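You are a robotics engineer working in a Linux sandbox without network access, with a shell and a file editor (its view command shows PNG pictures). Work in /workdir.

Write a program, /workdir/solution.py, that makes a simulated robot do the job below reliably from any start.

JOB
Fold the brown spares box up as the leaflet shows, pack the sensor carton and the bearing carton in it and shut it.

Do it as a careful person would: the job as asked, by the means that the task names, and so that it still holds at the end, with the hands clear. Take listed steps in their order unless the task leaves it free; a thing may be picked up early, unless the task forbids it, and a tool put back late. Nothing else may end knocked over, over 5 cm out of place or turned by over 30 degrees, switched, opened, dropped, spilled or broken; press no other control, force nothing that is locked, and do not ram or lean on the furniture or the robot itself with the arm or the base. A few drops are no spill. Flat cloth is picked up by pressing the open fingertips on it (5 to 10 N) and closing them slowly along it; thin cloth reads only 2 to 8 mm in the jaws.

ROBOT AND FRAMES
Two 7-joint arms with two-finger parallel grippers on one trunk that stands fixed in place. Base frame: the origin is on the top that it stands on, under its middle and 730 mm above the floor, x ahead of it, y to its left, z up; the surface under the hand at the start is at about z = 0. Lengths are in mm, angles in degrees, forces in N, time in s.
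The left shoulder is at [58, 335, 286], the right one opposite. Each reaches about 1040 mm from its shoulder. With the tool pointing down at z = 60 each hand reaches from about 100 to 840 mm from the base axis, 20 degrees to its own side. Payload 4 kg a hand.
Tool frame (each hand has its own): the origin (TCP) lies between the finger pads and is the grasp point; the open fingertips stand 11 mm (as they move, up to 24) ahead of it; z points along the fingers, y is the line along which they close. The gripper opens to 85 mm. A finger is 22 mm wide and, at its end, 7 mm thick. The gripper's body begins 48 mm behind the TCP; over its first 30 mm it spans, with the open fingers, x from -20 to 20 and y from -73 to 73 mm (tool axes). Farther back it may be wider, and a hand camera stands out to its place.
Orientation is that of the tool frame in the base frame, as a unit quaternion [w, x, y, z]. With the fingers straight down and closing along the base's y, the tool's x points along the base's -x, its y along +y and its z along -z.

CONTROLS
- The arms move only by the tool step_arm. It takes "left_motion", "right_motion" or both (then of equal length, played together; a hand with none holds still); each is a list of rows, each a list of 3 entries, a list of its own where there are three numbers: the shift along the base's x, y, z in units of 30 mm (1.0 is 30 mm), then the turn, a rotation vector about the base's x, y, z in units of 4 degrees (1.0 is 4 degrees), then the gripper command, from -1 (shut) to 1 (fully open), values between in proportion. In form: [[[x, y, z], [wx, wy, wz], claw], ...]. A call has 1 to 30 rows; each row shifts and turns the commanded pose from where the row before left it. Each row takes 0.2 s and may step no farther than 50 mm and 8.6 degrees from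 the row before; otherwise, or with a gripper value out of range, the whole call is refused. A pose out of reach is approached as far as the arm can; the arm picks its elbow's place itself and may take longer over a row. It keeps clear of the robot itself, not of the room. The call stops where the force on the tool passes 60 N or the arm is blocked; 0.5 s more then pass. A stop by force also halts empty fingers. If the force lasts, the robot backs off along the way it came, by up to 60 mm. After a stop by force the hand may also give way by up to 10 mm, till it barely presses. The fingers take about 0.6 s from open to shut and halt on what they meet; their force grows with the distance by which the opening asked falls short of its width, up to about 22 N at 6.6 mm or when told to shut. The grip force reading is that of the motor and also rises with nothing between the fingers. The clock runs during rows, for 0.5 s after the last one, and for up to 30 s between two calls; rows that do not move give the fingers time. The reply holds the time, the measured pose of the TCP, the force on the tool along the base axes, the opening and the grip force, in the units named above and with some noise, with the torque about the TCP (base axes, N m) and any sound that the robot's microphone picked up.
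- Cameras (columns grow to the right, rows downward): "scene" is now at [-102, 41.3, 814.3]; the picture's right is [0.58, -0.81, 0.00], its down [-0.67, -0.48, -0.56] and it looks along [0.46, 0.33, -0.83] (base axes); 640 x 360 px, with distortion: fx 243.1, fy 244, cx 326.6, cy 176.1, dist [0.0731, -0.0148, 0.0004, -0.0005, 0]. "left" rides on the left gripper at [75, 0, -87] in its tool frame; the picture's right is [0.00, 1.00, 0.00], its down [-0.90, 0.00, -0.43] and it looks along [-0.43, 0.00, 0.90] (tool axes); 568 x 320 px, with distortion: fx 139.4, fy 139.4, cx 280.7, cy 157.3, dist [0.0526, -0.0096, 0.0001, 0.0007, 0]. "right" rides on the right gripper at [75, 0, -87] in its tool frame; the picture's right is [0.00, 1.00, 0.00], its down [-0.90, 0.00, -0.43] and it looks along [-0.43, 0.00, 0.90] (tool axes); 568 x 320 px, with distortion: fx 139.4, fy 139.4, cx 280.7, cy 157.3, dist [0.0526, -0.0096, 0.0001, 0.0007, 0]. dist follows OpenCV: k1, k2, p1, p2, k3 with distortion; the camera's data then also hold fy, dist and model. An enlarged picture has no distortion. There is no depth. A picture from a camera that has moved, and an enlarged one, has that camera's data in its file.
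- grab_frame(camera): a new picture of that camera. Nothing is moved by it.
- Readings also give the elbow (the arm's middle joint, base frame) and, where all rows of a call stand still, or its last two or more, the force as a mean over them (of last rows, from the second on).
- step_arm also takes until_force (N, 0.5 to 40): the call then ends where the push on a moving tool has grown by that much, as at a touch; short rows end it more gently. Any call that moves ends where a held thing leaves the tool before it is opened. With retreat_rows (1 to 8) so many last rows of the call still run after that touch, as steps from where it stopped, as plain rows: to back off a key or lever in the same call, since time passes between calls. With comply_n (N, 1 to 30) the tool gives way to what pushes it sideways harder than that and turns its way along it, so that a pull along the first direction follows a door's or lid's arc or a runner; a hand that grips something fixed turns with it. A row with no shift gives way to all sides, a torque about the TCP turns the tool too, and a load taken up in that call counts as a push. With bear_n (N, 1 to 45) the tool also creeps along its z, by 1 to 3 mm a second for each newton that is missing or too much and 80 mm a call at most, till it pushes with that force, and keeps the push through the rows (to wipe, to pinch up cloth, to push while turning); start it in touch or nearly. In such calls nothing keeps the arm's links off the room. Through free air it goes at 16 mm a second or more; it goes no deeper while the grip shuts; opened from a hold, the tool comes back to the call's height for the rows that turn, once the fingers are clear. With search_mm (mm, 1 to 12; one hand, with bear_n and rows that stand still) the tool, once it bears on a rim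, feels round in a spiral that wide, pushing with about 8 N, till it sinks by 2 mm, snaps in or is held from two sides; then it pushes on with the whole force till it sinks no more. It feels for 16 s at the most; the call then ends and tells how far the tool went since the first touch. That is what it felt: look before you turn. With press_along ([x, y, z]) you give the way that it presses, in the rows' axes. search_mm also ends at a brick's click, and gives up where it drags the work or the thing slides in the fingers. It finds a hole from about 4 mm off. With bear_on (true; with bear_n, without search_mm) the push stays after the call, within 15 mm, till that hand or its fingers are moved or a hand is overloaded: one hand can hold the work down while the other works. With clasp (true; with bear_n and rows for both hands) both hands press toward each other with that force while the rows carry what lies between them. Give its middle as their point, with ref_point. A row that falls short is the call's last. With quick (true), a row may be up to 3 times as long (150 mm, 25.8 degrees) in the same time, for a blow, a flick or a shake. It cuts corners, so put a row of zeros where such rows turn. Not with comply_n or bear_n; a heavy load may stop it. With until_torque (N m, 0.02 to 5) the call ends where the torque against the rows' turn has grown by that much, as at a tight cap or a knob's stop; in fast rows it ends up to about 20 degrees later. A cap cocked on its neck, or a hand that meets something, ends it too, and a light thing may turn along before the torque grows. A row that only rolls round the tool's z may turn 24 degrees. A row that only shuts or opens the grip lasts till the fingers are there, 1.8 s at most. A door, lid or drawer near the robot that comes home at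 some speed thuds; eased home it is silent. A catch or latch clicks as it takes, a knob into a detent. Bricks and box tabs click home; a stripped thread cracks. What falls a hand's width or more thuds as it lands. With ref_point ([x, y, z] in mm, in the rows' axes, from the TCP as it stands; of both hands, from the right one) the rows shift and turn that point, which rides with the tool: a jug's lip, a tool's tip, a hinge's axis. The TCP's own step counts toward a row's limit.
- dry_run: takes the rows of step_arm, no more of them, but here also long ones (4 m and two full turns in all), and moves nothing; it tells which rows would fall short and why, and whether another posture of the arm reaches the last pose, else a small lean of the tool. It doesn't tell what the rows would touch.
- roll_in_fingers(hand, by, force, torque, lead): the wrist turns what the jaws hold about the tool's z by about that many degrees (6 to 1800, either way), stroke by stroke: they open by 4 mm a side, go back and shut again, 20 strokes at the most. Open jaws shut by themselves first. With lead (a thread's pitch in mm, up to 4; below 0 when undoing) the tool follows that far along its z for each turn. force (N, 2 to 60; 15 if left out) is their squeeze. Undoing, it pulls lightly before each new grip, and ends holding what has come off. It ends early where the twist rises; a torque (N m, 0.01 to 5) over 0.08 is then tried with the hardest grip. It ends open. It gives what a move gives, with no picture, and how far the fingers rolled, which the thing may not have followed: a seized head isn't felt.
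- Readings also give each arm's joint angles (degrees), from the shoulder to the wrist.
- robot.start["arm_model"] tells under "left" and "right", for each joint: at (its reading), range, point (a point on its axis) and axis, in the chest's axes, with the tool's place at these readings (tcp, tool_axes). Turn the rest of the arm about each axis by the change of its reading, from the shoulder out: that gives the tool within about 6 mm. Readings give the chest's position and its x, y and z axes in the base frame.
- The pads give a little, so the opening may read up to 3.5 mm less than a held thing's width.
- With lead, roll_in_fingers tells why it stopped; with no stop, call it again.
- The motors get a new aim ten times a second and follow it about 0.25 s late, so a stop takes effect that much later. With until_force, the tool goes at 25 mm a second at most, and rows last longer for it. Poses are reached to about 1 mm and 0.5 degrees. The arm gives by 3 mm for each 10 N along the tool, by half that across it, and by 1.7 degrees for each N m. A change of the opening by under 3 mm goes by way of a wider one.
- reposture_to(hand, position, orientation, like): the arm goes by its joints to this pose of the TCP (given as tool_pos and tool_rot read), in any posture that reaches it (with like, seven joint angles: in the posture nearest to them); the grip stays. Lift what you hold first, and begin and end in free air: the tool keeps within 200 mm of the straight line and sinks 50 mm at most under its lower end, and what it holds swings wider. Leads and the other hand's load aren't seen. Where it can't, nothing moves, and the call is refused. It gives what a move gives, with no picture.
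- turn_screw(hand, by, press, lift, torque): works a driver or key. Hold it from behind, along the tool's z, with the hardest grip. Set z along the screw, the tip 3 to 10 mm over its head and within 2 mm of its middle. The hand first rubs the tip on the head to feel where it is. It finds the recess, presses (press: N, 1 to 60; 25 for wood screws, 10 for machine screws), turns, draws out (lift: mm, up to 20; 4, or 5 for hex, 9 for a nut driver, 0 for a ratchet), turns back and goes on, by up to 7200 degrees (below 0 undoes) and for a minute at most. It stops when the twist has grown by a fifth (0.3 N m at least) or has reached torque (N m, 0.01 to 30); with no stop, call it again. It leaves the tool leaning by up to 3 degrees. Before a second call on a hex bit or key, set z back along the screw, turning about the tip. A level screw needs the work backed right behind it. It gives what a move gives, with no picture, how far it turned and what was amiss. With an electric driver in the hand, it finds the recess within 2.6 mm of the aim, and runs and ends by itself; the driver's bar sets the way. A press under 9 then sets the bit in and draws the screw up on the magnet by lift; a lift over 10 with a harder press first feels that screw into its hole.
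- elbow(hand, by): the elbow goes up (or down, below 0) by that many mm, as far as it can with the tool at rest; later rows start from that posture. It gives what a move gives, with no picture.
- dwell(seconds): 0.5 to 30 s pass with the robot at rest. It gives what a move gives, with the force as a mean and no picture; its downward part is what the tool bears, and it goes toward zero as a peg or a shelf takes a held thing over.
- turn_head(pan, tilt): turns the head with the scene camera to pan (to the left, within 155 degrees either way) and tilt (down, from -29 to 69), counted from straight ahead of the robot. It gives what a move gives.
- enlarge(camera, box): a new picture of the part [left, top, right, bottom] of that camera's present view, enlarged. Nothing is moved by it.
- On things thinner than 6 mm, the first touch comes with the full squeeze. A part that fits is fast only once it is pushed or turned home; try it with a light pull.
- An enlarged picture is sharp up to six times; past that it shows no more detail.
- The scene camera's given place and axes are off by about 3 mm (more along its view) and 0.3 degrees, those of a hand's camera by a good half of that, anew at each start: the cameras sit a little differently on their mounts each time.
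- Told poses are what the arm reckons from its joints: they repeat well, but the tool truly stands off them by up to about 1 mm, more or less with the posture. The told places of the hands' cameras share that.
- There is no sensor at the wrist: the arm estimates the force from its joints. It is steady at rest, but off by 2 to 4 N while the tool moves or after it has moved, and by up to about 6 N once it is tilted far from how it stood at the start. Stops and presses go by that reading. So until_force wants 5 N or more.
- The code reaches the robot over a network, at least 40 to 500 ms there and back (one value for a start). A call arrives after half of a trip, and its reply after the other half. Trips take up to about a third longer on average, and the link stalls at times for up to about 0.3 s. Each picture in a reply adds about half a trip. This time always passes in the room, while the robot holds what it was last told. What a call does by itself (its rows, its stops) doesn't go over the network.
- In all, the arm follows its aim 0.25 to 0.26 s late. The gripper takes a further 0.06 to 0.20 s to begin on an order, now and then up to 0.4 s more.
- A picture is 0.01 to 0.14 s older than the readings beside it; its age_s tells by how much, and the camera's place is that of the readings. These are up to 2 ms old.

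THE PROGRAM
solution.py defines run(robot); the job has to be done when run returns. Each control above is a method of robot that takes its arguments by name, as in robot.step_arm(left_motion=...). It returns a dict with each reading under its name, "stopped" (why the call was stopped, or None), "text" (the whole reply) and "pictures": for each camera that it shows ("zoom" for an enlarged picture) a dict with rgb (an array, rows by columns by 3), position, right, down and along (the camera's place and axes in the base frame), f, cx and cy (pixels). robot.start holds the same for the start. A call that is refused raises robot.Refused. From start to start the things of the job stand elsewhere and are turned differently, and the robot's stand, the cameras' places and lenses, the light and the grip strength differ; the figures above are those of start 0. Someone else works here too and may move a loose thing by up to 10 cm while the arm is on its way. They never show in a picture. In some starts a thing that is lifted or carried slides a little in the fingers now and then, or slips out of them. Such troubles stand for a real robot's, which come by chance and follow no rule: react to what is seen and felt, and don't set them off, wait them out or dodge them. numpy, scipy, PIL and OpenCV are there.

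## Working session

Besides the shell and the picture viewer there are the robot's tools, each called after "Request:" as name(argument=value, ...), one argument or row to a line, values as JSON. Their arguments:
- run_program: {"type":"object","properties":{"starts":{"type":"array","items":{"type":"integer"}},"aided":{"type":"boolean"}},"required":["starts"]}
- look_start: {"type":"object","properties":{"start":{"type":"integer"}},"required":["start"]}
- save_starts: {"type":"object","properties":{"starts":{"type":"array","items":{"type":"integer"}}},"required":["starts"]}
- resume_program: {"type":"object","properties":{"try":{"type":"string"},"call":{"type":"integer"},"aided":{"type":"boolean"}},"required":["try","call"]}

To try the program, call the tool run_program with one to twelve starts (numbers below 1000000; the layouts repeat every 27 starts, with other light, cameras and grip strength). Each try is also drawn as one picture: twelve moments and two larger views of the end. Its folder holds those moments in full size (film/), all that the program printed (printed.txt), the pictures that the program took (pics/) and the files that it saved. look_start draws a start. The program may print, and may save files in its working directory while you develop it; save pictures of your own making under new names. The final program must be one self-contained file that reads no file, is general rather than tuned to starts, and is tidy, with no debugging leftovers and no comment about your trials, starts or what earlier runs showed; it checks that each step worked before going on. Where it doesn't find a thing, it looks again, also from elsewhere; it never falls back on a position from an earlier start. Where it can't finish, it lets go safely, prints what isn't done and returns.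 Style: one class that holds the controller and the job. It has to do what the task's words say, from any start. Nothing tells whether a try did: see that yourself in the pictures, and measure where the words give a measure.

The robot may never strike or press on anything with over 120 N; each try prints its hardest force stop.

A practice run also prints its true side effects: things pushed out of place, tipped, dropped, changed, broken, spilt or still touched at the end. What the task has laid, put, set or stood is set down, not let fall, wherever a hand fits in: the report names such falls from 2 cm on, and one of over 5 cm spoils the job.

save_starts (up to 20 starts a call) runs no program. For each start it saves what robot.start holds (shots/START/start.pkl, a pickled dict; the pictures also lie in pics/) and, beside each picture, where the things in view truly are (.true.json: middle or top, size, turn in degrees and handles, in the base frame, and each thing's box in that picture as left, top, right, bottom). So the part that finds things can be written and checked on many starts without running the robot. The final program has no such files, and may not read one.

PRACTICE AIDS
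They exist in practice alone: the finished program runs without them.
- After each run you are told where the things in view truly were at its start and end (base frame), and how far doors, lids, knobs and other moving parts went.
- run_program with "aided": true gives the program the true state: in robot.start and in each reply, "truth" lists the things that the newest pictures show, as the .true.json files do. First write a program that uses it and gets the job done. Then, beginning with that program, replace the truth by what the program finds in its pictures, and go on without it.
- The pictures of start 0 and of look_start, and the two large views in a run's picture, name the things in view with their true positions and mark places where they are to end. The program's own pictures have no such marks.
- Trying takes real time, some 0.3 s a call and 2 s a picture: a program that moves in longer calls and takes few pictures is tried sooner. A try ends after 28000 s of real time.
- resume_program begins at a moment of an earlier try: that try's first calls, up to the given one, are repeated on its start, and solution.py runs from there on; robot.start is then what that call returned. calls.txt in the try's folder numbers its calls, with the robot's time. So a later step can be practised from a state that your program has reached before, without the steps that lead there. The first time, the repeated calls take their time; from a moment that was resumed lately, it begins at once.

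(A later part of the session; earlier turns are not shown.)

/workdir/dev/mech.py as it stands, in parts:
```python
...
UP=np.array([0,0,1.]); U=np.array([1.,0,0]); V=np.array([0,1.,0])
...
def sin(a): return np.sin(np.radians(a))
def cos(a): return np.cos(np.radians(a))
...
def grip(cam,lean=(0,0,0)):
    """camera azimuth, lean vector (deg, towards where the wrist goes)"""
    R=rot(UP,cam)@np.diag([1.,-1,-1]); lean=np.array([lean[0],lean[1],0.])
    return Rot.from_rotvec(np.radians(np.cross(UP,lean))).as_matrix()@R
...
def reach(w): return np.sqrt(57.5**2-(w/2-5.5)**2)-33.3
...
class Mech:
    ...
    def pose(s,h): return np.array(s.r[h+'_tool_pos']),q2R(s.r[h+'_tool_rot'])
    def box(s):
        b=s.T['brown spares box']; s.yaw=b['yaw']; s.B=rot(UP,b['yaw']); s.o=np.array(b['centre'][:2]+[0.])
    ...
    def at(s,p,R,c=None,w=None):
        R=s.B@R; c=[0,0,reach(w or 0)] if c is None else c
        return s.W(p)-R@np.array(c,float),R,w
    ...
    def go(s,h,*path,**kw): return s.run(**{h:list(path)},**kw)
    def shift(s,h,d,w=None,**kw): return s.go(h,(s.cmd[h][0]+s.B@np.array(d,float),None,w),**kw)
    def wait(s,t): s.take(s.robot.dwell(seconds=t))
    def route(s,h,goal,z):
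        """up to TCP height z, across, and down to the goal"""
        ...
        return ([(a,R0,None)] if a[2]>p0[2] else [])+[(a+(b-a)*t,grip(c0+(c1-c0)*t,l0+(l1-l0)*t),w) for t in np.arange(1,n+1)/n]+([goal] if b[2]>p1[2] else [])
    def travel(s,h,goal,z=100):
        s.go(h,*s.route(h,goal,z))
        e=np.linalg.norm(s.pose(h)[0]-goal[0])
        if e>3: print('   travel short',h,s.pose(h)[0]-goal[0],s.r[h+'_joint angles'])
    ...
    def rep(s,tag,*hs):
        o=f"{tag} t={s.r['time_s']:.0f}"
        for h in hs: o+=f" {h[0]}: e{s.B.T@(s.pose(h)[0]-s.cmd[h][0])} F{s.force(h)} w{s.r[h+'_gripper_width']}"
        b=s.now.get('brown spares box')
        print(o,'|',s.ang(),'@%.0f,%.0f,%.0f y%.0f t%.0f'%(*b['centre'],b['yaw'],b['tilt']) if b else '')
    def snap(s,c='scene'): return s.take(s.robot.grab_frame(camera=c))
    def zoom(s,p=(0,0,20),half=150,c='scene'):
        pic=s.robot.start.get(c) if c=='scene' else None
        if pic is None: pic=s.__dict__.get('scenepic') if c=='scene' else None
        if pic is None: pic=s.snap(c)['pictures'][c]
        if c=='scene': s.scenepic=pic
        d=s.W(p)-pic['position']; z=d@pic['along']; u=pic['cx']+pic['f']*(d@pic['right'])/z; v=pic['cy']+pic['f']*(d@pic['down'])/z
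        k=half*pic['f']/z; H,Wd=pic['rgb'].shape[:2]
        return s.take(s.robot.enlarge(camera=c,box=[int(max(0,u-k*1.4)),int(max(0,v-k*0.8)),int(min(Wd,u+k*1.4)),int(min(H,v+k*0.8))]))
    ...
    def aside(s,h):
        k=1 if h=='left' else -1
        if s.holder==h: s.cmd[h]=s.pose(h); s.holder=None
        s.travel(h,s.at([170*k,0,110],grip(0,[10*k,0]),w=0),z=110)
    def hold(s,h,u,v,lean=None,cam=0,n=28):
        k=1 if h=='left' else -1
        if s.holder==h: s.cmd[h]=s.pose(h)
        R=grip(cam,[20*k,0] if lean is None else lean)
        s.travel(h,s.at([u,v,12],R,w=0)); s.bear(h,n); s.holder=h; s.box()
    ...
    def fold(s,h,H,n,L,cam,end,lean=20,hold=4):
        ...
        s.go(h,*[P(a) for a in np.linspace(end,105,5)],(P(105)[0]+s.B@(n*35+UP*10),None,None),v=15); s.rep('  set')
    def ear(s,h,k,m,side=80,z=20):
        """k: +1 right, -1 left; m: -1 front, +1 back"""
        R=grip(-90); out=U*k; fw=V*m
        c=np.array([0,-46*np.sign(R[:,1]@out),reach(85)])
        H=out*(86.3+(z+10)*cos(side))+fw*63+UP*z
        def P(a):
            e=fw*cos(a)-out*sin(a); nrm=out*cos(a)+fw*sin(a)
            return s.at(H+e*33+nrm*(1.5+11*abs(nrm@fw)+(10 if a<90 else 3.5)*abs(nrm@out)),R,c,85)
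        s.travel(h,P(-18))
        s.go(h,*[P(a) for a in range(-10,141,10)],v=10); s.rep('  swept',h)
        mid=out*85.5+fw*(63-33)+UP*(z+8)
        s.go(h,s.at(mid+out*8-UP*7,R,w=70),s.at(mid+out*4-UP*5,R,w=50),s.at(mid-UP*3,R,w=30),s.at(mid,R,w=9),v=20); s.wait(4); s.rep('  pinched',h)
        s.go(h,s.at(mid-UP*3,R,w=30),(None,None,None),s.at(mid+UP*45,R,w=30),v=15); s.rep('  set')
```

View /workdir/start0/pics/000_scene.png

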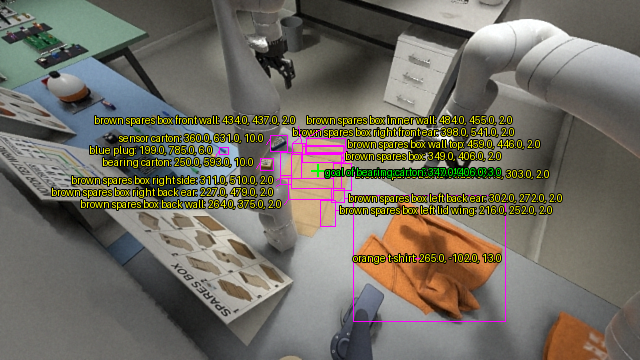

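```bash
cd /workdir; ls runs/013_start11 runs/013_start11/*/ ; cat runs/013_start11/calls.txt | head -80; cat runs/013_start11/printed.txt; ls pics
```

```text
runs/013_start11:
calls.txt
film
film.png
pics
printed.txt
solution.py

runs/013_start11/film/:
00_0s.png
01_6s.png
02_7s.png
03_18s.png
04_24s.png
05_31s.png
06_38s.png
07_44s.png
08_51s.png
09_68s.png
10_77s.png
11_78s.png

runs/013_start11/pics/:
000_left.json
000_left.png
000_right.json
000_right.png
000_scene.json
000_scene.png
006_scene.json
006_scene.png
007_zoom.json
007_zoom.png
1 2.4 s step_arm
2 3.6 s step_arm
3 5.8 s step_arm
4 6.9 s step_arm
5 7.0 s grab_frame
6 7.2 s enlarge
7 11.3 s step_arm
8 12.5 s step_arm
9 15.9 s step_arm
10 17.9 s step_arm
11 22.6 s step_arm
12 24.2 s dwell
13 25.2 s step_arm
14 26.4 s step_arm
15 31.2 s step_arm
16 35.8 s dwell
17 38.0 s step_arm
18 39.7 s step_arm
19 41.5 s step_arm
20 42.7 s step_arm
21 44.1 s step_arm
22 46.1 s step_arm
23 51.0 s step_arm
24 52.0 s step_arm
25 52.8 s step_arm
26 54.8 s step_arm
27 59.6 s step_arm
28 60.6 s step_arm
29 61.5 s step_arm
30 63.5 s step_arm
31 68.3 s step_arm
32 69.3 s step_arm
33 70.1 s step_arm
34 72.1 s step_arm
35 77.0 s step_arm
36 78.0 s step_arm
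dragged t=6 r: e[0. 0. 0.] F[2.6 3.4 7. ] w86.5 |  @361,271,2 y84 t0
   stop: stopped in row 1 (right hand): the held thing left the tool; the commanded pose is now the measured one
held t=12 r: e[0. 0. 0.] F[-5.8  4.6 19.1] w0.0 |  @362,272,2 y84 t0
  bite edge 0.4 z 0.0 f0 8.7 f 7.9 t=23 | RS=33 @362,272,2 y84 t0
  over t=31 l: e[ 0.7 -1.3  1. ] F[3.2 2.2 3.5] w0.0 | RS=132 @362,273,1 y84 t0
  set t=38 | RS=76 @362,273,2 y84 t0
   travel short right [ -0.9  -2.2 -18.2] [64.6, 34.5, 17.4, 99.5, -23.7, 41.3, 50.1]
held t=43 l: e[0. 0. 0.] F[-0.4  1.4 24.9] w0.0 | RS=76 @362,272,2 y84 t0
   travel short right [-0.8 -1.6 -8. ] [68.8, 49.7, 19.4, 88.7, -20.7, 45.4, 42.8]
  bite edge 5.9 z -0.0 f0 25.3 f -0.7 t=51 | RS=76 @362,272,1 y84 t0
   travel short right [-1.2 -4.1 -8. ] [68.8, 49.7, 19.7, 88.8, -21.2, 45.8, 43.4]
  bite edge 6.1 z -0.0 f0 25.2 f 2.9 t=60 | RS=76 LS=5 @362,272,1 y84 t0
   travel short right [-2.6 -4.1 -7.9] [68.2, 49.5, 18.5, 89.0, -20.1, 45.4, 42.6]
  bite edge 5.7 z 0.1 f0 24.7 f -0.5 t=68 | RS=76 @362,272,1 y84 t0
   travel short right [-2.2 -4.1 -7.9] [68.3, 49.5, 18.7, 89.0, -20.3, 45.4, 42.7]
  bite edge 6.5 z 0.1 f0 24.0 f 0.2 t=77 | RS=76 @362,272,1 y84 t0
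Traceback (most recent call last):
  File "solution.py", line 163, in run
    s.fold('right',(-86.3,0),-U,48,0,135)
    ~~~~~~^^^^^^^^^^^^^^^^^^^^^^^^^^^^^^^
  File "solution.py", line 133, in fold
    H=np.array([*H,0.])+n*s.bite(h,H,n,L,cam)+UP*1.5
                          ~~~~~~^^^^^^^^^^^^^
  File "solution.py", line 131, in bite
    raise RuntimeError('no bite')
RuntimeError: no bite
a.png
leaf.png
m0.png
m1.png
m2.png
ortho.png
ortho_raw.png
```

View /workdir/runs/013_start11/film.png

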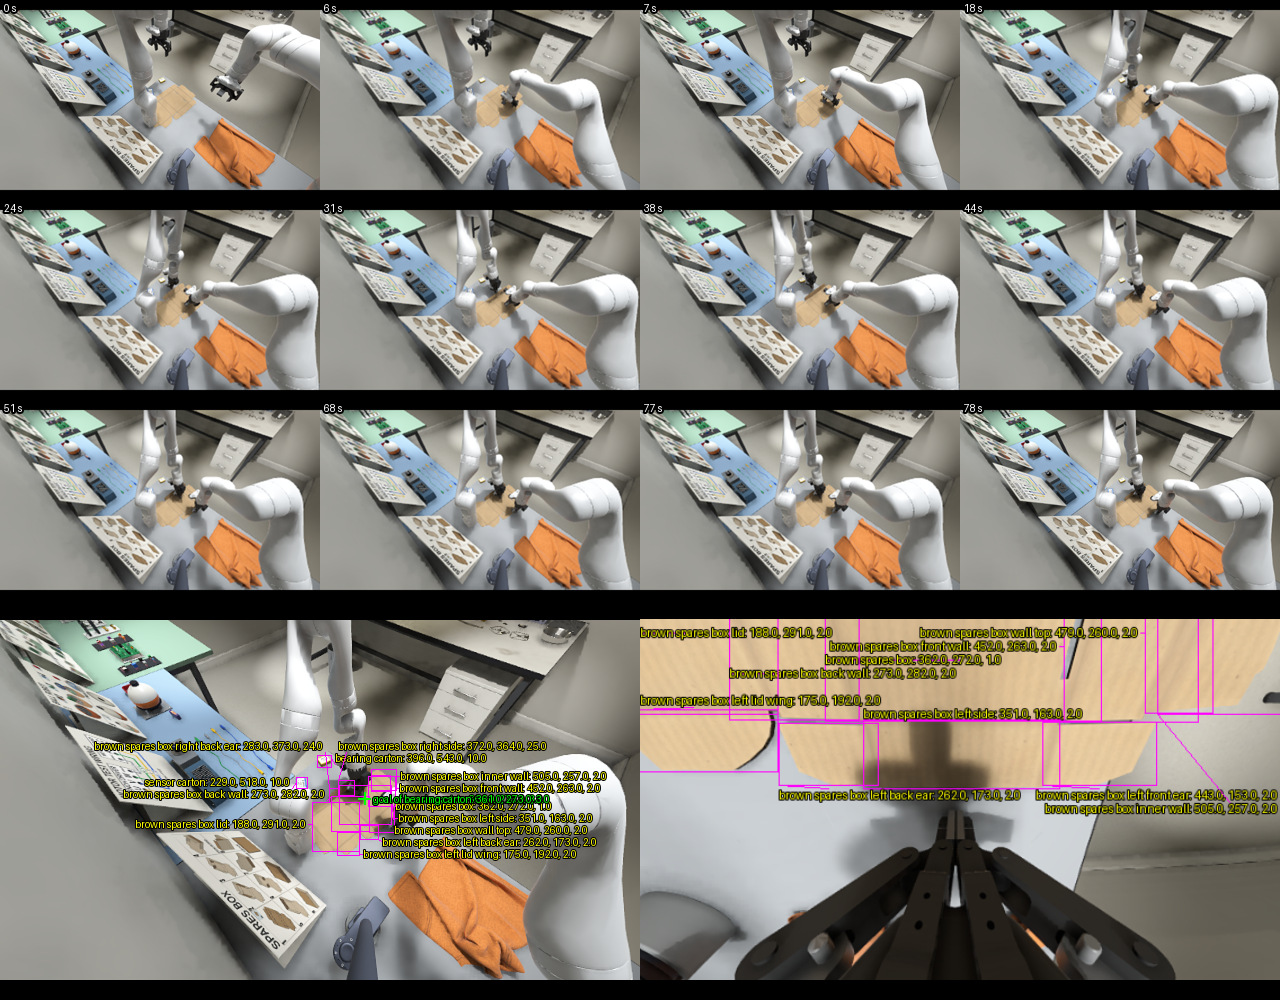

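View /workdir/pics/leaf.png

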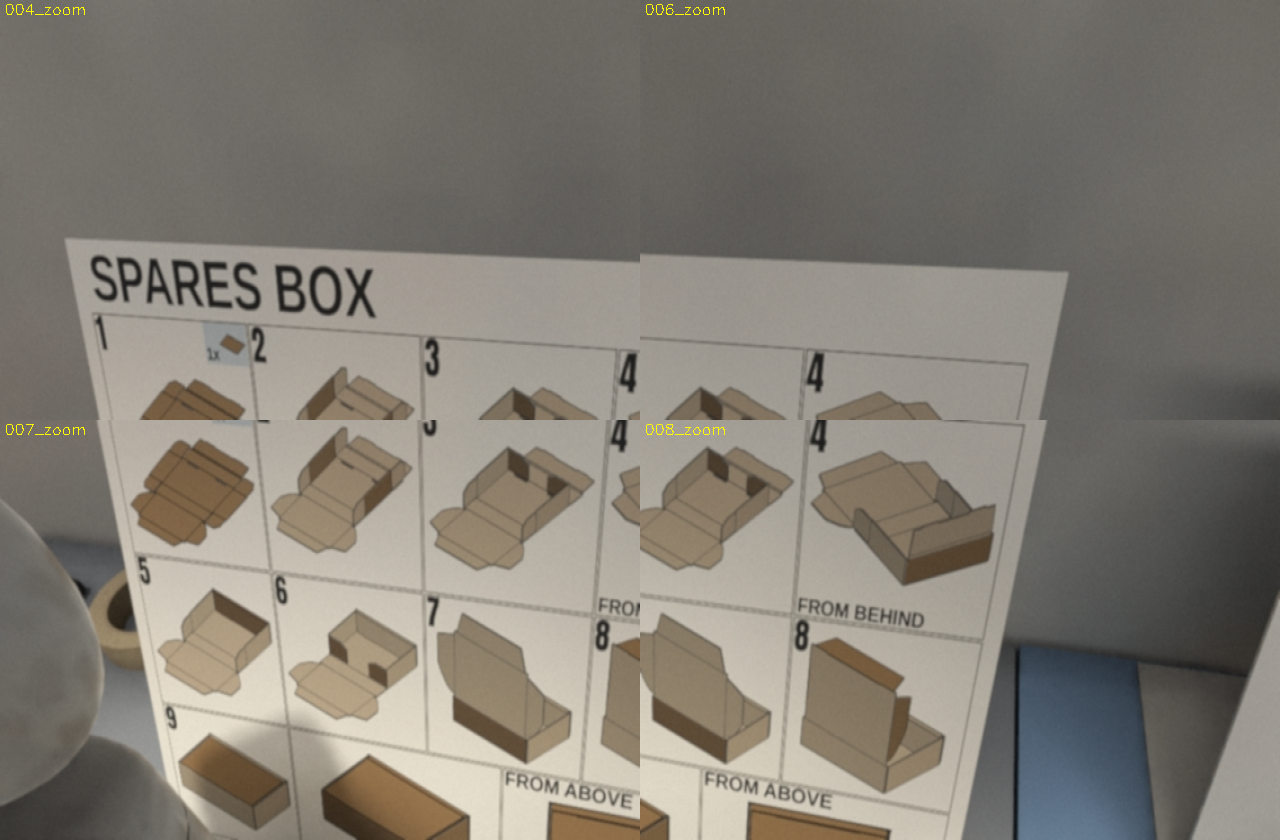

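```bash
cd /workdir; python3 - <<'E'
import re
s=open('dev/mech.py').read()
s=s.replace('''    def travel(s,h,goal,z=100):
        s.go(h,*s.route(h,goal,z))
''','''    def free(s,h):
        """off the work, and the aim taken from the reading again"""
        s.cmd[h]=s.pose(h); s.shift(h,[0,0,44]); s.cmd[h]=s.pose(h)
        if s.holder==h: s.holder=None
    def travel(s,h,goal,z=100):
        if s.holder==h: s.free(h)
        for _ in range(2):
            s.go(h,*s.route(h,goal,z))
            if 'left the tool' not in (s.r['stopped'] or ''): break
''')
s=s.replace("        if s.holder==h: s.cmd[h]=s.pose(h); s.holder=None\n","").replace("        if s.holder==h: s.cmd[h]=s.pose(h)\n","")
i=s.index("    def ear(s")
s=s[:i]+'''    def ear(s,h,k,m,side=78,z=14,end=140,lean=(0,0)):
        """k: +1 right, -1 left; m: -1 front, +1 back"""
        R=grip(0,lean); out=U*k; fw=V*m
        H=out*(86.3+(z+10)*cos(side))+fw*63+UP*z
        def P(a):
            e=fw*cos(a)-out*sin(a); nrm=out*cos(a)+fw*sin(a)
            return s.at(H+e*30+nrm*(1.5+10*abs(nrm@fw)+11*abs(nrm@out)),R,w=0)
        s.travel(h,P(-25))
        s.go(h,*[P(a) for a in range(-10,end+1,10)],v=10); s.rep('  swept',h); s.wait(4)
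        s.go(h,*[P(a) for a in range(end,59,-20)],(P(60)[0]+UP*50,None,None),v=15); s.rep('  set')
    def jaw(s,u,v,z,lean,w):
        """the inner finger's tip at (u,v,z), wrist leaning to the front"""
        R=grip(0,[0,-lean]); return s.at([u,v,z],R,[0,np.sign(R[1,1])*w/2,reach(w)],w)
    def front(s,h,u=10):
        s.travel(h,s.jaw(u,-190,25,50,50))
        s.go(h,s.jaw(u,-190,-18,50,50),s.jaw(u,-158,-18,50,50),v=15); s.rep('  under',h)
        for p in[[(-142,15,50,50),(-117,45,50,50)],[(-92,66,50,50),(-68,76,50,50)],[(-45,72,50,50),(-32,58,38,47)],[(-28,42,22,44)],[(-34,26,8,35)],[(-45,18,0,23)],[(-58,18,0,10)]]:
            s.go(h,*[s.jaw(u,*q) for q in p],v=8,w=3); s.rep(f'  {p[-1]}',h)
'''
open('dev/mech.py','w').write(s)
E
cat > dev/tail.py <<'E'
def run(robot):
    s=Mech(robot); s.snap(); s.box(); s.holder='right'
    s.aside('right'); s.hold('left',20,0); s.rep('held','left')
    s.fold('right',(-86.3,0),-U,48,0,135)
    s.ear('right',-1,-1)
    s.aside('left'); s.hold('right',-35,40,lean=[-15,15],cam=90); s.rep('held','right')
    s.ear('left',1,-1)
    s.zoom()
    s.front('left')
    s.zoom()
E
cat dev/mech.py dev/tail.py > solution.py
```

```text
(no output)
```

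Request:
resume_program(
  try="013_start11",
  call=17,
  aided=true,
)

```text
start 11: the program crashed; ended at 81 s after 21 calls; force stops 0; side effects: spares is still touched; picture: runs/014_start11/film.png
truly, at the start (base frame, mm): brown spares box middle [320.0, 314.0, 2.0], turned 85.0 degrees; sensor carton middle [229.0, 518.0, 10.0], turned 53.0 degrees; brown spares box inside top [319.0, 315.0, 3.0], turned 85.0 degrees; bearing carton middle [396.0, 543.0, 10.0], turned 164.0 degrees; brown spares box left front ear middle [402.0, 197.0, 2.0], turned to -0.0 degrees (shut 90.0, open 0.0); brown spares box left side middle [310.0, 205.0, 2.0], turned to 0.0 degrees (shut 90.0, open 0.0); brown spares box right side middle [330.0, 424.0, 2.0], turned to 0.0 degrees (shut 90.0, open 0.0); brown spares box left back ear middle [221.0, 213.0, 2.0], turned to 0.0 degrees (shut 90.0, open 0.0); brown spares box right front ear middle [422.0, 416.0, 2.0], turned to -0.0 degrees (shut 90.0, open 0.0); brown spares box right back ear middle [241.0, 432.0, 2.0], turned to 0.0 degrees (shut 90.0, open 0.0); brown spares box front wall middle [410.0, 306.0, 2.0], turned to -0.0 degrees (shut 90.0, open 0.0); brown spares box wall top middle [437.0, 304.0, 2.0], turned to -0.0 degrees (shut 90.0, open 0.0); brown spares box inner wall middle [463.0, 301.0, 2.0], turned to -0.0 degrees (shut 90.0, open 0.0); orange t-shirt middle [265.0, -202.0, 13.0], its own corners (two of the hem, then the upper outer ends) [[434.0, -37.0, 16.0], [442.0, -377.0, 8.0], [223.0, -330.0, 1.0], [125.0, -14.0, 5.0]], the middle of its top edge [162.0, -294.0, 2.0], 55% lying open; brown spares box left lid wing middle [134.0, 232.0, 2.0], turned to 0.0 degrees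 (shut 90.0, open 0.0); brown spares box back wall middle [230.0, 323.0, 2.0], turned to -0.0 degrees (shut 90.0, open 0.0)
truly, at the end (base frame, mm): brown spares box middle [362.0, 273.0, 2.0], turned 84.0 degrees; sensor carton middle [229.0, 518.0, 10.0], turned 53.0 degrees; brown spares box inside top [361.0, 273.0, 3.0], turned 84.0 degrees; bearing carton middle [396.0, 543.0, 10.0], turned 164.0 degrees; brown spares box right side middle [372.0, 364.0, 25.0], turned to 76.5 degrees (shut 90.0, open 0.0); brown spares box left side middle [351.0, 163.0, 2.0], turned to 0.0 degrees (shut 90.0, open 0.0); brown spares box front wall middle [452.0, 263.0, 2.0], turned to 0.0 degrees (shut 90.0, open 0.0); brown spares box back wall middle [273.0, 282.0, 2.0], turned to 0.1 degrees (shut 90.0, open 0.0); brown spares box left back ear middle [261.0, 173.0, 2.0], turned to 0.3 degrees (shut 90.0, open 0.0); brown spares box right back ear middle [283.0, 374.0, 24.0], turned to -0.1 degrees (shut 90.0, open 0.0); brown spares box right front ear middle [464.0, 354.0, 24.0], turned to 0.0 degrees (shut 90.0, open 0.0); brown spares box left front ear middle [443.0, 153.0, 2.0], turned to 0.1 degrees (shut 90.0, open 0.0); brown spares box wall top middle [479.0, 260.0, 2.0], turned to -0.0 degrees (shut 90.0, open 0.0); brown spares box inner wall middle [505.0, 257.0, 2.0], turned to -0.0 degrees (shut 90.0, open 0.0); brown spares box lid middle [188.0, 292.0, 2.0], turned to -0.1 degrees (shut 90.0, open 0.0); brown spares box left lid wing middle [175.0, 193.0, 2.0], turned to 0.0 degrees (shut 90.0, open 0.0)
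truly, parts that move: brown spares box left front ear turns from 90 (shut) to 0 (open) degrees: -0 at the start, -0 to 0.1 on the way, 0.1 at the end; brown spares box left side turns from 90 (shut) to 0 (open) degrees: 0 at the start, 0 to 0.1 on the way, 0 at the end; brown spares box right side turns from 90 (shut) to 0 (open) degrees: 0 at the start, 0 to 133.2 on the way, 76.5 at the end; brown spares box left back ear turns from 90 (shut) to 0 (open) degrees: 0 at the start, 0 to 0.3 on the way, 0.3 at the end; brown spares box right front ear turns from 90 (shut) to 0 (open) degrees: -0 at the start, -0 to -0 on the way, 0 at the end; brown spares box right back ear turns from 90 (shut) to 0 (open) degrees: 0 at the start, -0.1 to 0.1 on the way, -0.1 at the end; brown spares box front wall turns from 90 (shut) to 0 (open) degrees: -0 at the start, -0 to -0 on the way, 0 at the end; brown spares box wall top turns from 90 (shut) to 0 (open) degrees: -0 at the start, -0 to -0 on the way, -0 at the end
held t=44 l: e[0. 0. 0.] F[ 0.5  3.5 24.7] w0.0 | RS=76 @362,272,2 y84 t0
  bite edge 0.4 z 0.1 f0 8.4 f 0.9 t=53 | RS=76 @362,272,2 y84 t0
  bite edge 0.2 z 0.3 f0 7.0 f 0.6 t=62 | RS=76 @362,273,2 y84 t0
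  bite edge 0.2 z -0.0 f0 7.5 f 0.2 t=71 | RS=76 @362,273,2 y84 t0
  bite edge -0.0 z 0.1 f0 6.7 f 1.1 t=80 | RS=76 @362,273,2 y84 t0
Traceback (most recent call last):
  File "solution.py", line 169, in run
    s.fold('right',(-86.3,0),-U,48,0,135)
    ~~~~~~^^^^^^^^^^^^^^^^^^^^^^^^^^^^^^^
  File "solution.py", line 138, in fold
    H=np.array([*H,0.])+n*s.bite(h,H,n,L,cam)+UP*1.5
                          ~~~~~~^^^^^^^^^^^^^
  File "solution.py", line 136, in bite
    raise RuntimeError('no bite')
RuntimeError: no bite
```

```bash
cd /workdir; for r in runs/005* runs/006* runs/007* runs/008*; do echo "=== $r"; sed -n '/^def run/,$p' $r/solution.py | cut -c1-220 | head -40; cut -c1-170 $r/printed.txt | head -34; done
```

```text
=== runs/005_start0
def run(robot):
    a=Arms(robot)
    r=a.go('left',[260,560,350])
    z=unit([-0.85,-0.25,-0.5])
    R=frame(z,[-0.3,0,1])
    r=a.go('left',[100,560,300],R)
    robot.grab_frame(camera='left')
    for box in ([170,20,290,100],[270,20,390,100],[170,90,290,170],[270,90,390,170]):
        robot.enlarge(camera='left',box=box)
    r=a.go('left',[260,560,350])
    # camera straight down
    R=Rot.from_euler('y',25.5,degrees=True).as_matrix()@np.diag([-1,1,-1.])
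    r=a.go('left',[300,400,200],R)
    print(r['left_joint angles'],r['left_tool_pos'])
    T={}
    r=robot.grab_frame(camera='left')
    for t in r['truth']: T[t['name']]=t
    for x in (150,230,310):
      for y in (10,70,130):
        r=robot.enlarge(camera='left',box=[x,y,x+120,y+68])
        for t in r['truth']: T[t['name']]=t
    json.dump(T,open('truth0.json','w'))
[41.5, 42.0, 83.9, 112.6, -23.3, 83.4, -125.5] [299.5, 399.6, 200.1]
=== runs/006_start11
def run(robot):
    a=Arms(robot); a.box(); B=a.B; W=a.W
    # right holds base
    zr=B@np.array([sin(25),0,-cos(25)])
    Rr=frame(zr,B@[-1,0,0])
    Rl=frame([0,0,-1],B@[1,0,0])
    print(robot.dry_run(left_motion=[[list((W([140,0,100])-a.cmd['left'][0])/30),list(Rot.from_matrix(Rl@a.cmd['left'][1].T).as_rotvec(degrees=True)/4),-1]])['text'])
    a.run(right=[(W([-10,0,80])-24*zr,Rr,-1)],left=[(W([150,0,120]),Rl,-1)])
    a.rep('above'); print(a.r['left_joint angles'],a.r['right_joint angles'])
    a.go('right',W([-10,0,15])-24*zr); a.rep('r near')
    a.go('right',W([-10,0,0])-24*zr,v=2,until_force=8); a.rep('r touch')
    a.go('right',a.cmd['right'][0]+[0,0,-3]); a.rep('r press')
    a.go('left',W([150,0,34])); a.rep('l near')
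    a.go('left',W([150,0,20]),v=2,until_force=6); a.rep('l touch')
    z0=a.pose('left')[0][2]
    a.go('left',W([150,0,z0+1.5])); a.rep('l up')
    a.go('left',W([140,0,z0+1.5]),v=1,until_force=6); a.rep('l edge')
    a.zoom('scene',W([50,0,20]))
    u0=a.L(a.pose('left')[0])[0]
    for th in (5,10,20,30,45,60):
        a.go('left',W([u0-1-48*(1-cos(th)),0,z0+1.5+48*sin(th)]),v=3); a.rep(f'th{th}')
    a.zoom('scene',W([50,0,20]))
    a.go('left',a.cmd['left'][0]+B@[40,0,0],v=10); a.rep('back')
    a.take(robot.dwell(seconds=3)); a.rep('dwell')
    a.zoom('scene',W([50,0,20]))
every row is in reach
above t=3.1 | l [149.5   1.3 120.4] e[-0.5  1.3  0.4] F[-0.2 -0.1  0.7] | r [-19.8   0.3 102.2] e[0.3 0.3 0.4] F[ 0.2  0.  -0.1] |  ([320.0, 314.0, 2.0], 85.0, 0)
[-17.4, 17.0, 11.2, 128.5, -6.0, 35.0, -51.7] [42.6, 53.4, -40.1, 80.8, 41.4, 34.4, 171.5]
r near t=4.3 | l [149.6   1.2 120.8] e[-0.4  1.2  0.8] F[-0.3 -0.5  0. ] | r [-20.4   1.1  37.5] e[-0.2  1.1  0.7] F[ 0.6 -0.7 -0.8] |  ([320.0, 314.0, 2.0], 85.0, 0)
stopped stopped in row 8 (right hand): the force on the tool changed by as much as was asked; the commanded pose now lies on the row's line, as far along as the tool got
   >> ["stopped in row 8 (right hand): the force on the tool changed by as much as was asked; the commanded pose now lies on the row's line, as far along as the tool got"
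r touch t=6.7 | l [149.5   1.3 120.7] e[-0.5  1.3  0.7] F[-0.2 -0.3  0.1] | r [-19.4   0.7  29. ] e[0. 0. 0.] F[0.  0.7 0.9] |  ([321.0, 315.0, 2.0], 85.0, 0)
r press t=7.5 | l [149.5   1.3 120.8] e[-0.5  1.3  0.8] F[-0.1 -0.5  0.4] | r [-19.2   0.6  28.9] e[ 0.2 -0.1  2.9] F[-0.2  1.3  3.5] |  ([321.0, 315.0, 2.0], 85.0, 0)
l near t=8.8 | l [149.5   0.7  34.5] e[-0.5  0.7  0.5] F[ 1.1 -1.1  0.1] | r [-19.2   0.6  28.9] e[ 0.2 -0.1  2.9] F[-0.5  1.2  3.5] |  ([321.0, 315.0, 2.0], 85.0, 0)
stopped stopped in row 7 (left hand): the force on the tool changed by as much as was asked; the commanded pose now lies on the row's line, as far along as the tool got
   >> ["stopped in row 7 (left hand): the force on the tool changed by as much as was asked; the commanded pose now lies on the row's line, as far along as the tool got"]
l touch t=10.8 | l [149.5   0.9  23.8] e[0. 0. 0.] F[ 0.5 -1.7  1.6] | r [-19.5   0.4  29. ] e[-0.1 -0.3  3. ] F[-0.8 -0.5 -0.1] |  ([321.0, 315.0, 2.0], 85.0, 0)
l up t=11.7 | l [150.    0.4  24.9] e[ 0.   0.4 -0.4] F[ 0.3 -1.1  1. ] | r [-19.3   0.6  29. ] e[ 0.1 -0.1  3. ] F[-0.9 -0.8  0.1] |  ([321.0, 315.0, 2.0], 85.0, 0)
l edge t=14.3 | l [139.9   0.7  25.2] e[-0.1  0.7 -0.1] F[ 0.4 -0.4  0.7] | r [-19.3   0.6  29. ] e[ 0.1 -0.1  3. ] F[-0.5  0.2 -0.3] |  ([320.0, 310.0, 2.0], 85.0, 0)
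th5 t=15.6 | l [138.6   0.3  29.1] e[-0.1  0.3 -0.4] F[-0.6 -0.9  0.2] | r [-19.2   0.6  29. ] e[ 0.2 -0.1  3. ] F[-0.1  0.7 -1.1] |  ([320.0, 309.0, 2.0], 84.0, 0)
th10 t=16.6 | l [137.9   0.3  33. ] e[-0.2  0.3 -0.6] F[-1.2 -0.5  0.7] | r [-19.2   0.6  29. ] e[ 0.2 -0.1  3. ] F[ 0.3  0.6 -0.8] |  ([320.0, 309.0, 2.0], 84.0, 0)
th20 t=17.9 | l [136.2   0.7  41.7] e[ 0.2  0.7 -0. ] F[-0.3  0.3 -0.3] | r [-19.2   0.6  29. ] e[ 0.2 -0.1  3. ] F[ 0.4  0.7 -1.1] |  ([320.0, 309.0, 2.0], 84.0, 0)
th30 t=19.1 | l [131.4   0.3  49.4] e[-1.1  0.3  0.1] F[ 0.2  0.9 -0.6] | r [-19.2   0.6  29. ] e[ 0.2 -0.1  3. ] F[ 0.2  0.6 -0.9] |  ([320.0, 309.0, 2.0], 84.0, 0)
th45 t=20.7 | l [124.8   0.1  59. ] e[-0.   0.1 -0.2] F[-0.2  1.1  1. ] | r [-19.2   0.6  29. ] e[ 0.2 -0.1  3. ] F[ 0.3  0.2 -1.1] |  ([320.0, 309.0, 2.0], 84.0, 0)
th60 t=22.3 | l [114.5   0.9  66.3] e[-0.4  0.9 -0.6] F[ 0.1  1.5 -0.4] | r [-19.2   0.6  29. ] e[ 0.2 -0.1  3. ] F[ 0.3  0.3 -0.9] |  ([320.0, 309.0, 2.0], 84.0, 0)
back t=24.3 | l [154.6   0.9  66.7] e[-0.3  0.9 -0.2] F[-0.7 -0.1  0.4] | r [-19.2   0.6  29. ] e[ 0.2 -0.1  3. ] F[ 0.1  0.4 -0.8] |  ([320.0, 309.0, 2.0], 84.0, 0)
dwell t=27.9 | l [154.4   0.9  66.7] e[-0.5  0.9 -0.2] F[-0.2  0.2  0.1] | r [-19.2   0.6  29. ] e[ 0.2 -0.1  3. ] F[ 0.1  0.4 -1. ] |  ([320.0, 309.0, 2.0], 84.0, 0)
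=== runs/007_start11
def run(robot):
    a=Arms(robot); a.box(); B=a.B; W=a.W
    Rc=rot([1,0,0],25.5)@frame([0,1,0],[0,0,1])
    a.run(left=[([330,330,200],frame([0,0,-1],[0,1,0]),-1)],right=[([330,20,180],Rc,1)])
    a.zoom('right',[330,330,260],130)
    a.go('left',R=frame([0,0,-1],[-1,0.1,0]))
    a.go('left',R=frame([0,0,-1],[-1,0.0,0]))
    a.zoom('right',[330,330,260],130)
    a.go('left',R=frame([0,0,-1],[0,1,0]),g=1)
    a.zoom('right',[330,330,260],130)
    a.snap()
    zr=B@np.array([sin(25),0,-cos(25)])
    Rr=frame(zr,B@[-1,0,0])
    Rl=frame([0,0,-1],B@[1,0,0])
    a.run(right=[(W([-10,0,80])-24*zr,Rr,-1)],left=[(W([150,0,120]),Rl,-1)])
    a.go('right',W([-10,0,10])-24*zr)
    a.bear('right',20); a.rep('r press')
    z0=24
    a.go('left',W([150,0,z0+10]))
    a.go('left',W([150,0,z0+0.5])); a.rep('l up')
    a.go('left',W([140,0,z0+0.5]),v=1,until_force=6); a.rep('l edge')
    u0=a.L(a.pose('left')[0])[0]
    for th in (5,10,20,30,45):
        a.go('left',W([u0-1-48*(1-cos(th)),0,z0+0.5+48*sin(th)]),v=3); a.rep(f'th{th}',['left'])
    a.go('left',a.cmd['left'][0]+B@[40,0,0],v=10); a.rep('back')
    a.take(robot.dwell(seconds=3)); a.rep('dwell')
    for th in (70,90,110,130,150):
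        a.go('left',W([155,0,z0+20]))
        a.go('left',W([155,0,z0+3]))
        a.go('left',W([86.3+11+48*cos(60),0,z0+3]),v=5)
        path=[(W([86.3+12+48*cos(min(th,90)),0,z0+20]),None,None)]
        if th>90: path+=[(W([86.3+12+30*cos(t),0,z0+2+30*sin(t)]),None,None) for t in range(90,th+1,10)]
        a.run(left=path,v=5); a.rep(f'push{th}',['left'])
        a.go('left',a.cmd['left'][0]+[0,0,25],v=10) if th>100 else None
        a.go('left',W([155,0,a.cmd['left'][0][2]]),v=10); a.rep('back',['left'])
        a.take(robot.dwell(seconds=5)); a.rep('dwell',['left'])
    a.zoom('scene',W([50,0,20]))
   stop: stopped in row 17 (right hand): the arm was blocked (upper arm on some
   >> ['the right upper arm leant on something, up to 32 N', 'stops so far: 1']
   >> ['the right upper arm leant on something, up to 4 N', 'stops so far: 1']
   >> ['stops so far: 1']
   >> ['stops so far: 1']
   >> ['stops so far: 1']
   >> ['stops so far: 1']
r press t=21.1 | l [150.1   0.4 120. ] e[0.1 0.4 0. ] F[-0.5 -0.   0.4] | r [-14.4   0.5  28.7] e[0. 0. 0.] F[-5.8  0.5 13.9] |  ([321.0, 319.0, 2.0], 85.0, 0)
   >> ['stops so far: 1']
   >> ['stops so far: 1']
l up t=23.2 | l [150.1  -0.   24.3] e[ 0.1 -0.  -0.2] F[ 2.4 -1.1  0.4] | r [-12.5   0.4  28.7] e[ 1.9 -0.1  0. ] F[-8.1  1.9 17.8] |  ([322.0, 320.0, 2.0], 85.0, 0)
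   stop: stopped in row 6 (left hand): the force on the tool changed by as much
   >> ['stops so far: 1']
l edge t=24.9 | l [150.1   0.1  24.7] e[0. 0. 0.] F[ 2.  -0.5 -0.9] | r [-12.4   0.4  28.7] e[ 2.  -0.1  0. ] F[-7.9  1.9 17.8] | RS=1 ([322.0, 320.0, 2.0], 85.0, 0)
   >> ['stops so far: 1']
th5 t=25.9 | l [150.1  -0.   28.2] e[ 1.2 -0.  -0.5] F[ 4.1  0.1 -1.7] | RS=4 ([322.0, 320.0, 2.0], 85.0, 0)
   >> ['stops so far: 1']
th10 t=26.9 | l [147.8  -0.4  32.8] e[-0.5 -0.4 -0. ] F[ 0.1 -0.2 -0.3] | RS=1 ([322.0, 320.0, 2.0], 85.0, 0)
   >> ['stops so far: 1']
th20 t=28.2 | l [145.8   0.   40.5] e[-0.4  0.  -0.4] F[ 0.1 -1.2  0.4] | RS=1 ([322.0, 320.0, 2.0], 85.0, 0)
   >> ['stops so far: 1']
th30 t=29.4 | l [142.7  -0.6  48.5] e[ 0.1 -0.6  0. ] F[0.6 0.6 0.4] | RS=1 ([322.0, 321.0, 2.0], 85.0, 0)
   >> ['stops so far: 1']
th45 t=31.0 | l [134.7  -0.8  58.9] e[-0.3 -0.8  0.5] F[0.5 1.3 0.3] | RS=1 ([322.0, 321.0, 2.0], 85.0, 0)
   >> ['stops so far: 1']
back t=32.6 | l [174.7   0.1  58.8] e[-0.4  0.1  0.4] F[-0.3 -0.7  0.9] | r [-12.    0.4  28.7] e[ 2.4 -0.2  0. ] F[-7.1  1.5 17.8] | RS=1 ([322.0, 321.0, 2.0], 85.0, 0)
dwell t=36.3 | l [174.5   0.1  58.9] e[-0.6  0.1  0.5] F[-0.5 -1.2  0.7] | r [-12.2   0.2  28.7] e[ 2.2 -0.3  0. ] F[-6.4  1.2 17.9] | RS=1 ([322.0, 321.0, 2.0], 85.0, 0)
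   >> ['stops so far: 1']
   >> ['stops so far: 1']
   >> ['stops so far: 1']
   >> ['stops so far: 1']
push70 t=41.4 | l [115.5  -0.3  43.5] e[ 0.8 -0.3 -0.5] F[-0.7  1.4  0. ] |  ([322.0, 321.0, 2.0], 85.0, 0)
   >> ['stops so far: 1']
back t=43.0 | l [155.9  -0.5  44.1] e[ 0.9 -0.5  0.1] F[-0.3  0.9  0.3] |  ([322.0, 321.0, 2.0], 85.0, 0)
=== runs/008_start11
def run(robot):
    a=Arms(robot); a.box(); B=a.B; W=a.W
    zr=B@np.array([sin(20),0,-cos(20)])
    Rr=frame(zr,B@[-1,0,0])
    Rl=frame([0,0,-1],B@[1,0,0])
    a.run(right=[(W([-10,0,80])-24*zr,Rr,-1)],left=[(W([150,0,120]),Rl,-1)])
    a.go('right',W([-10,0,10])-24*zr)
    a.bear('right',30); a.box(); a.rep('r press')
    z0=24
    RS=lambda:a.T['brown spares box right side']['now']
    for I in (3,5,7):
        a.go('left',W([152,0,z0+10]))
        a.go('left',W([152,0,z0+0.0]))
        a.go('left',W([145-I,0,z0+0.0]),v=2); a.rep('l edge')
        for th in (3,6,10,20,30,45):
            a.go('left',W([145-I-48*(1-cos(th)),0,z0+48*sin(th)]),v=3); a.rep(f'th{th}',['left'])
            if th>=10 and RS()<3: break
        a.go('left',a.cmd['left'][0]+B@[40,0,0],v=10); a.rep('back'); a.box()
        if RS()>4: break
    else: return
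    a.take(robot.dwell(seconds=3)); a.rep('dwell',[])
    for th in (70,90,110,130,150):
        a.go('left',W([155,0,z0+20]))
        a.go('left',W([155,0,z0+1]))
        a.go('left',W([86.3+11+48*cos(60),0,z0+1]),v=5); a.rep('low',['left'])
        path=[(W([86.3+12+48*cos(min(th,90)),0,z0+20]),None,None)]
        if th>90: path+=[(W([86.3+12+30*cos(t),0,z0+2+30*sin(t)]),None,None) for t in range(90,th+1,10)]
        a.run(left=path,v=5); a.rep(f'push{th}',['left'])
        a.go('left',a.cmd['left'][0]+[0,0,25],v=10) if th>100 else None
        a.go('left',W([155,0,a.cmd['left'][0][2]]),v=10); a.rep('back',[])
        a.take(robot.dwell(seconds=5)); a.rep('dwell',[])
    a.zoom('scene',W([50,0,20]))
r press t=5.4 | l [146.9   1.7 120.5] e[-1.   0.9  0.5] F[-0.2 -0.1  1.4] | r [-18.2   0.6  28.7] e[0. 0. 0.] F[-5.9  0.9 18.5] |  ([321.0, 316.0, 2.0], 85.0, 0)
l edge t=9.0 | l [144.4  -0.   24.7] e[ 2.4 -0.   0.7] F[ 9.1 -0.1  0.6] | r [-17.7   0.5  28.6] e[ 0.5 -0.2 -0.1] F[-10.3   2.1  27.9] |  ([321.0, 317.0, 2.0], 85.0, 0)
th3 t=9.9 | l [144.4  -0.1  27.2] e[ 2.4 -0.1  0.7] F[ 9.1 -0.6 -0.3] | RS=3 ([321.0, 317.0, 2.0], 85.0, 0)
th6 t=10.7 | l [144.3  -0.1  29.4] e[ 2.5 -0.1  0.4] F[ 8.2 -0.8 -1.4] | RS=6 ([321.0, 317.0, 2.0], 85.0, 0)
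th10 t=11.7 | l [143.7   0.1  31.8] e[ 2.5  0.1 -0.5] F[ 8.1 -1.  -2.1] | RS=10 ([321.0, 317.0, 2.0], 85.0, 0)
th20 t=12.9 | l [138.8   1.   40.5] e[-0.3  1.   0.1] F[ 0.7 -0.1  0.3] |  ([321.0, 317.0, 2.0], 85.0, 0)
back t=14.5 | l [178.4   0.6  40.9] e[-0.7  0.6  0.5] F[-2.3  0.7  1.9] | r [-17.6   0.6  28.5] e[ 0.6 -0.  -0.2] F[-9.6  2.  28.5] |  ([321.0, 317.0, 2.0], 85.0, 0)
l edge t=18.2 | l [143.9   0.6  24.8] e[3.9 0.6 0.8] F[8.5 3.  1. ] | r [-18.4   0.5  28.5] e[ 0.8 -0.  -0.2] F[-9.9  2.6 29.3] |  ([321.0, 317.0, 2.0], 85.0, 0)
th3 t=19.0 | l [143.9   0.5  27.3] e[4.  0.5 0.8] F[ 7.7  3.  -0.7] | RS=3 ([321.0, 317.0, 2.0], 85.0, 0)
th6 t=19.8 | l [143.4   0.5  29.8] e[3.7 0.5 0.8] F[ 7.3  3.1 -1. ] | RS=6 ([321.0, 317.0, 2.0], 85.0, 0)
th10 t=20.8 | l [143.    0.5  32.9] e[3.7 0.5 0.6] F[7.3 3.7 0.2] | RS=10 ([321.0, 317.0, 2.0], 85.0, 0)
th20 t=22.1 | l [140.9   0.8  40.9] e[3.8 0.8 0.5] F[ 8.5  3.4 -1.4] | RS=20 ([321.0, 317.0, 2.0], 85.0, 0)
th30 t=23.3 | l [137.    0.1  49. ] e[3.4 0.1 1. ] F[10.1  2.6 -0.1] | RS=31 ([321.0, 317.0, 1.0], 85.0, 0)
th45 t=24.9 | l [128.7  -0.3  59.5] e[ 2.8 -0.3  1.6] F[6.8 1.5 1.4] | RS=46 ([321.0, 317.0, 1.0], 85.0, 0)
back t=26.5 | l [166.1   0.1  57.8] e[ 0.2  0.1 -0.1] F[-0.3 -1.5  0.5] | r [-18.3   0.4  28.5] e[ 0.9 -0.1 -0.2] F[-10.    2.2  29.5] | RS=18 ([321.0, 317.0, 1.0], 85.0,
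dwell t=30.1 | RS=18 ([321.0, 318.0, 1.0], 85.0, 0)
   stop: stopped in row 7 (right hand): the force on the tool passed its limit at 60 N (the readings are from after the
low t=34.0 | l [137.1  -3.1  30.8] e[0. 0. 0.] F[-1.5 -0.5  0.4] | RS=20 ([322.0, 310.0, 2.0], 84.0, 0)
push70 t=35.8 | l [114.5   0.2  43.1] e[-0.2  0.2 -0.9] F[ 2.2  0.6 -0.7] | RS=34 ([319.0, 295.0, 2.0], 84.0, 0)
back t=37.4 | RS=19 ([319.0, 294.0, 2.0], 84.0, 0)
dwell t=43.0 | RS=19 ([319.0, 294.0, 2.0], 84.0, 0)
low t=46.7 | l [120.6  -0.2  24.2] e[-0.7 -0.2 -0.8] F[ 1.2 -0.6  2.6] | RS=19 ([319.0, 294.0, 2.0], 84.0, 0)
push90 t=48.5 | l [97.9 -0.1 43.1] e[-0.4 -0.1 -0.9] F[ 1.2 -0.7 -1.3] | RS=27 ([316.0, 276.0, 2.0], 84.0, 0)
back t=50.3 | RS=19 ([316.0, 276.0, 2.0], 84.0, 0)
dwell t=55.9 | RS=19 ([316.0, 276.0, 2.0], 84.0, 0)
low t=59.6 | l [120.5  -0.6  24.2] e[-0.8 -0.6 -0.8] F[0.4 0.1 0.7] | RS=19 ([316.0, 276.0, 2.0], 84.0, 0)
push110 t=62.8 | l [87.5 -0.4 53.9] e[-0.6 -0.4 -0.3] F[-1.2 -0.  -0.5] | RS=19 ([316.0, 276.0, 2.0], 84.0, 0)
back t=66.0 | RS=19 ([316.0, 276.0, 2.0], 84.0, 0)
dwell t=71.7 | RS=19 ([316.0, 276.0, 2.0], 84.0, 0)
low t=75.3 | l [120.7  -0.6  24.1] e[-0.6 -0.6 -0.9] F[-0.2 -0.1  1.8] | RS=19 ([316.0, 276.0, 2.0], 84.0, 0)
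push130 t=79.3 | l [78.6 -1.2 48.5] e[-0.4 -1.2 -0.5] F[-0.   1.2  1. ] | RS=19 ([316.0, 276.0, 2.0], 84.0, 0)
back t=82.8 | RS=19 ([316.0, 276.0, 2.0], 84.0, 0)
dwell t=88.4 | RS=19 ([316.0, 276.0, 2.0], 84.0, 0)
low t=92.3 | l [120.8  -0.6  24.4] e[-0.5 -0.6 -0.6] F[-1.1 -0.6 -1. ] | RS=19 ([316.0, 276.0, 2.0], 84.0, 0)
```

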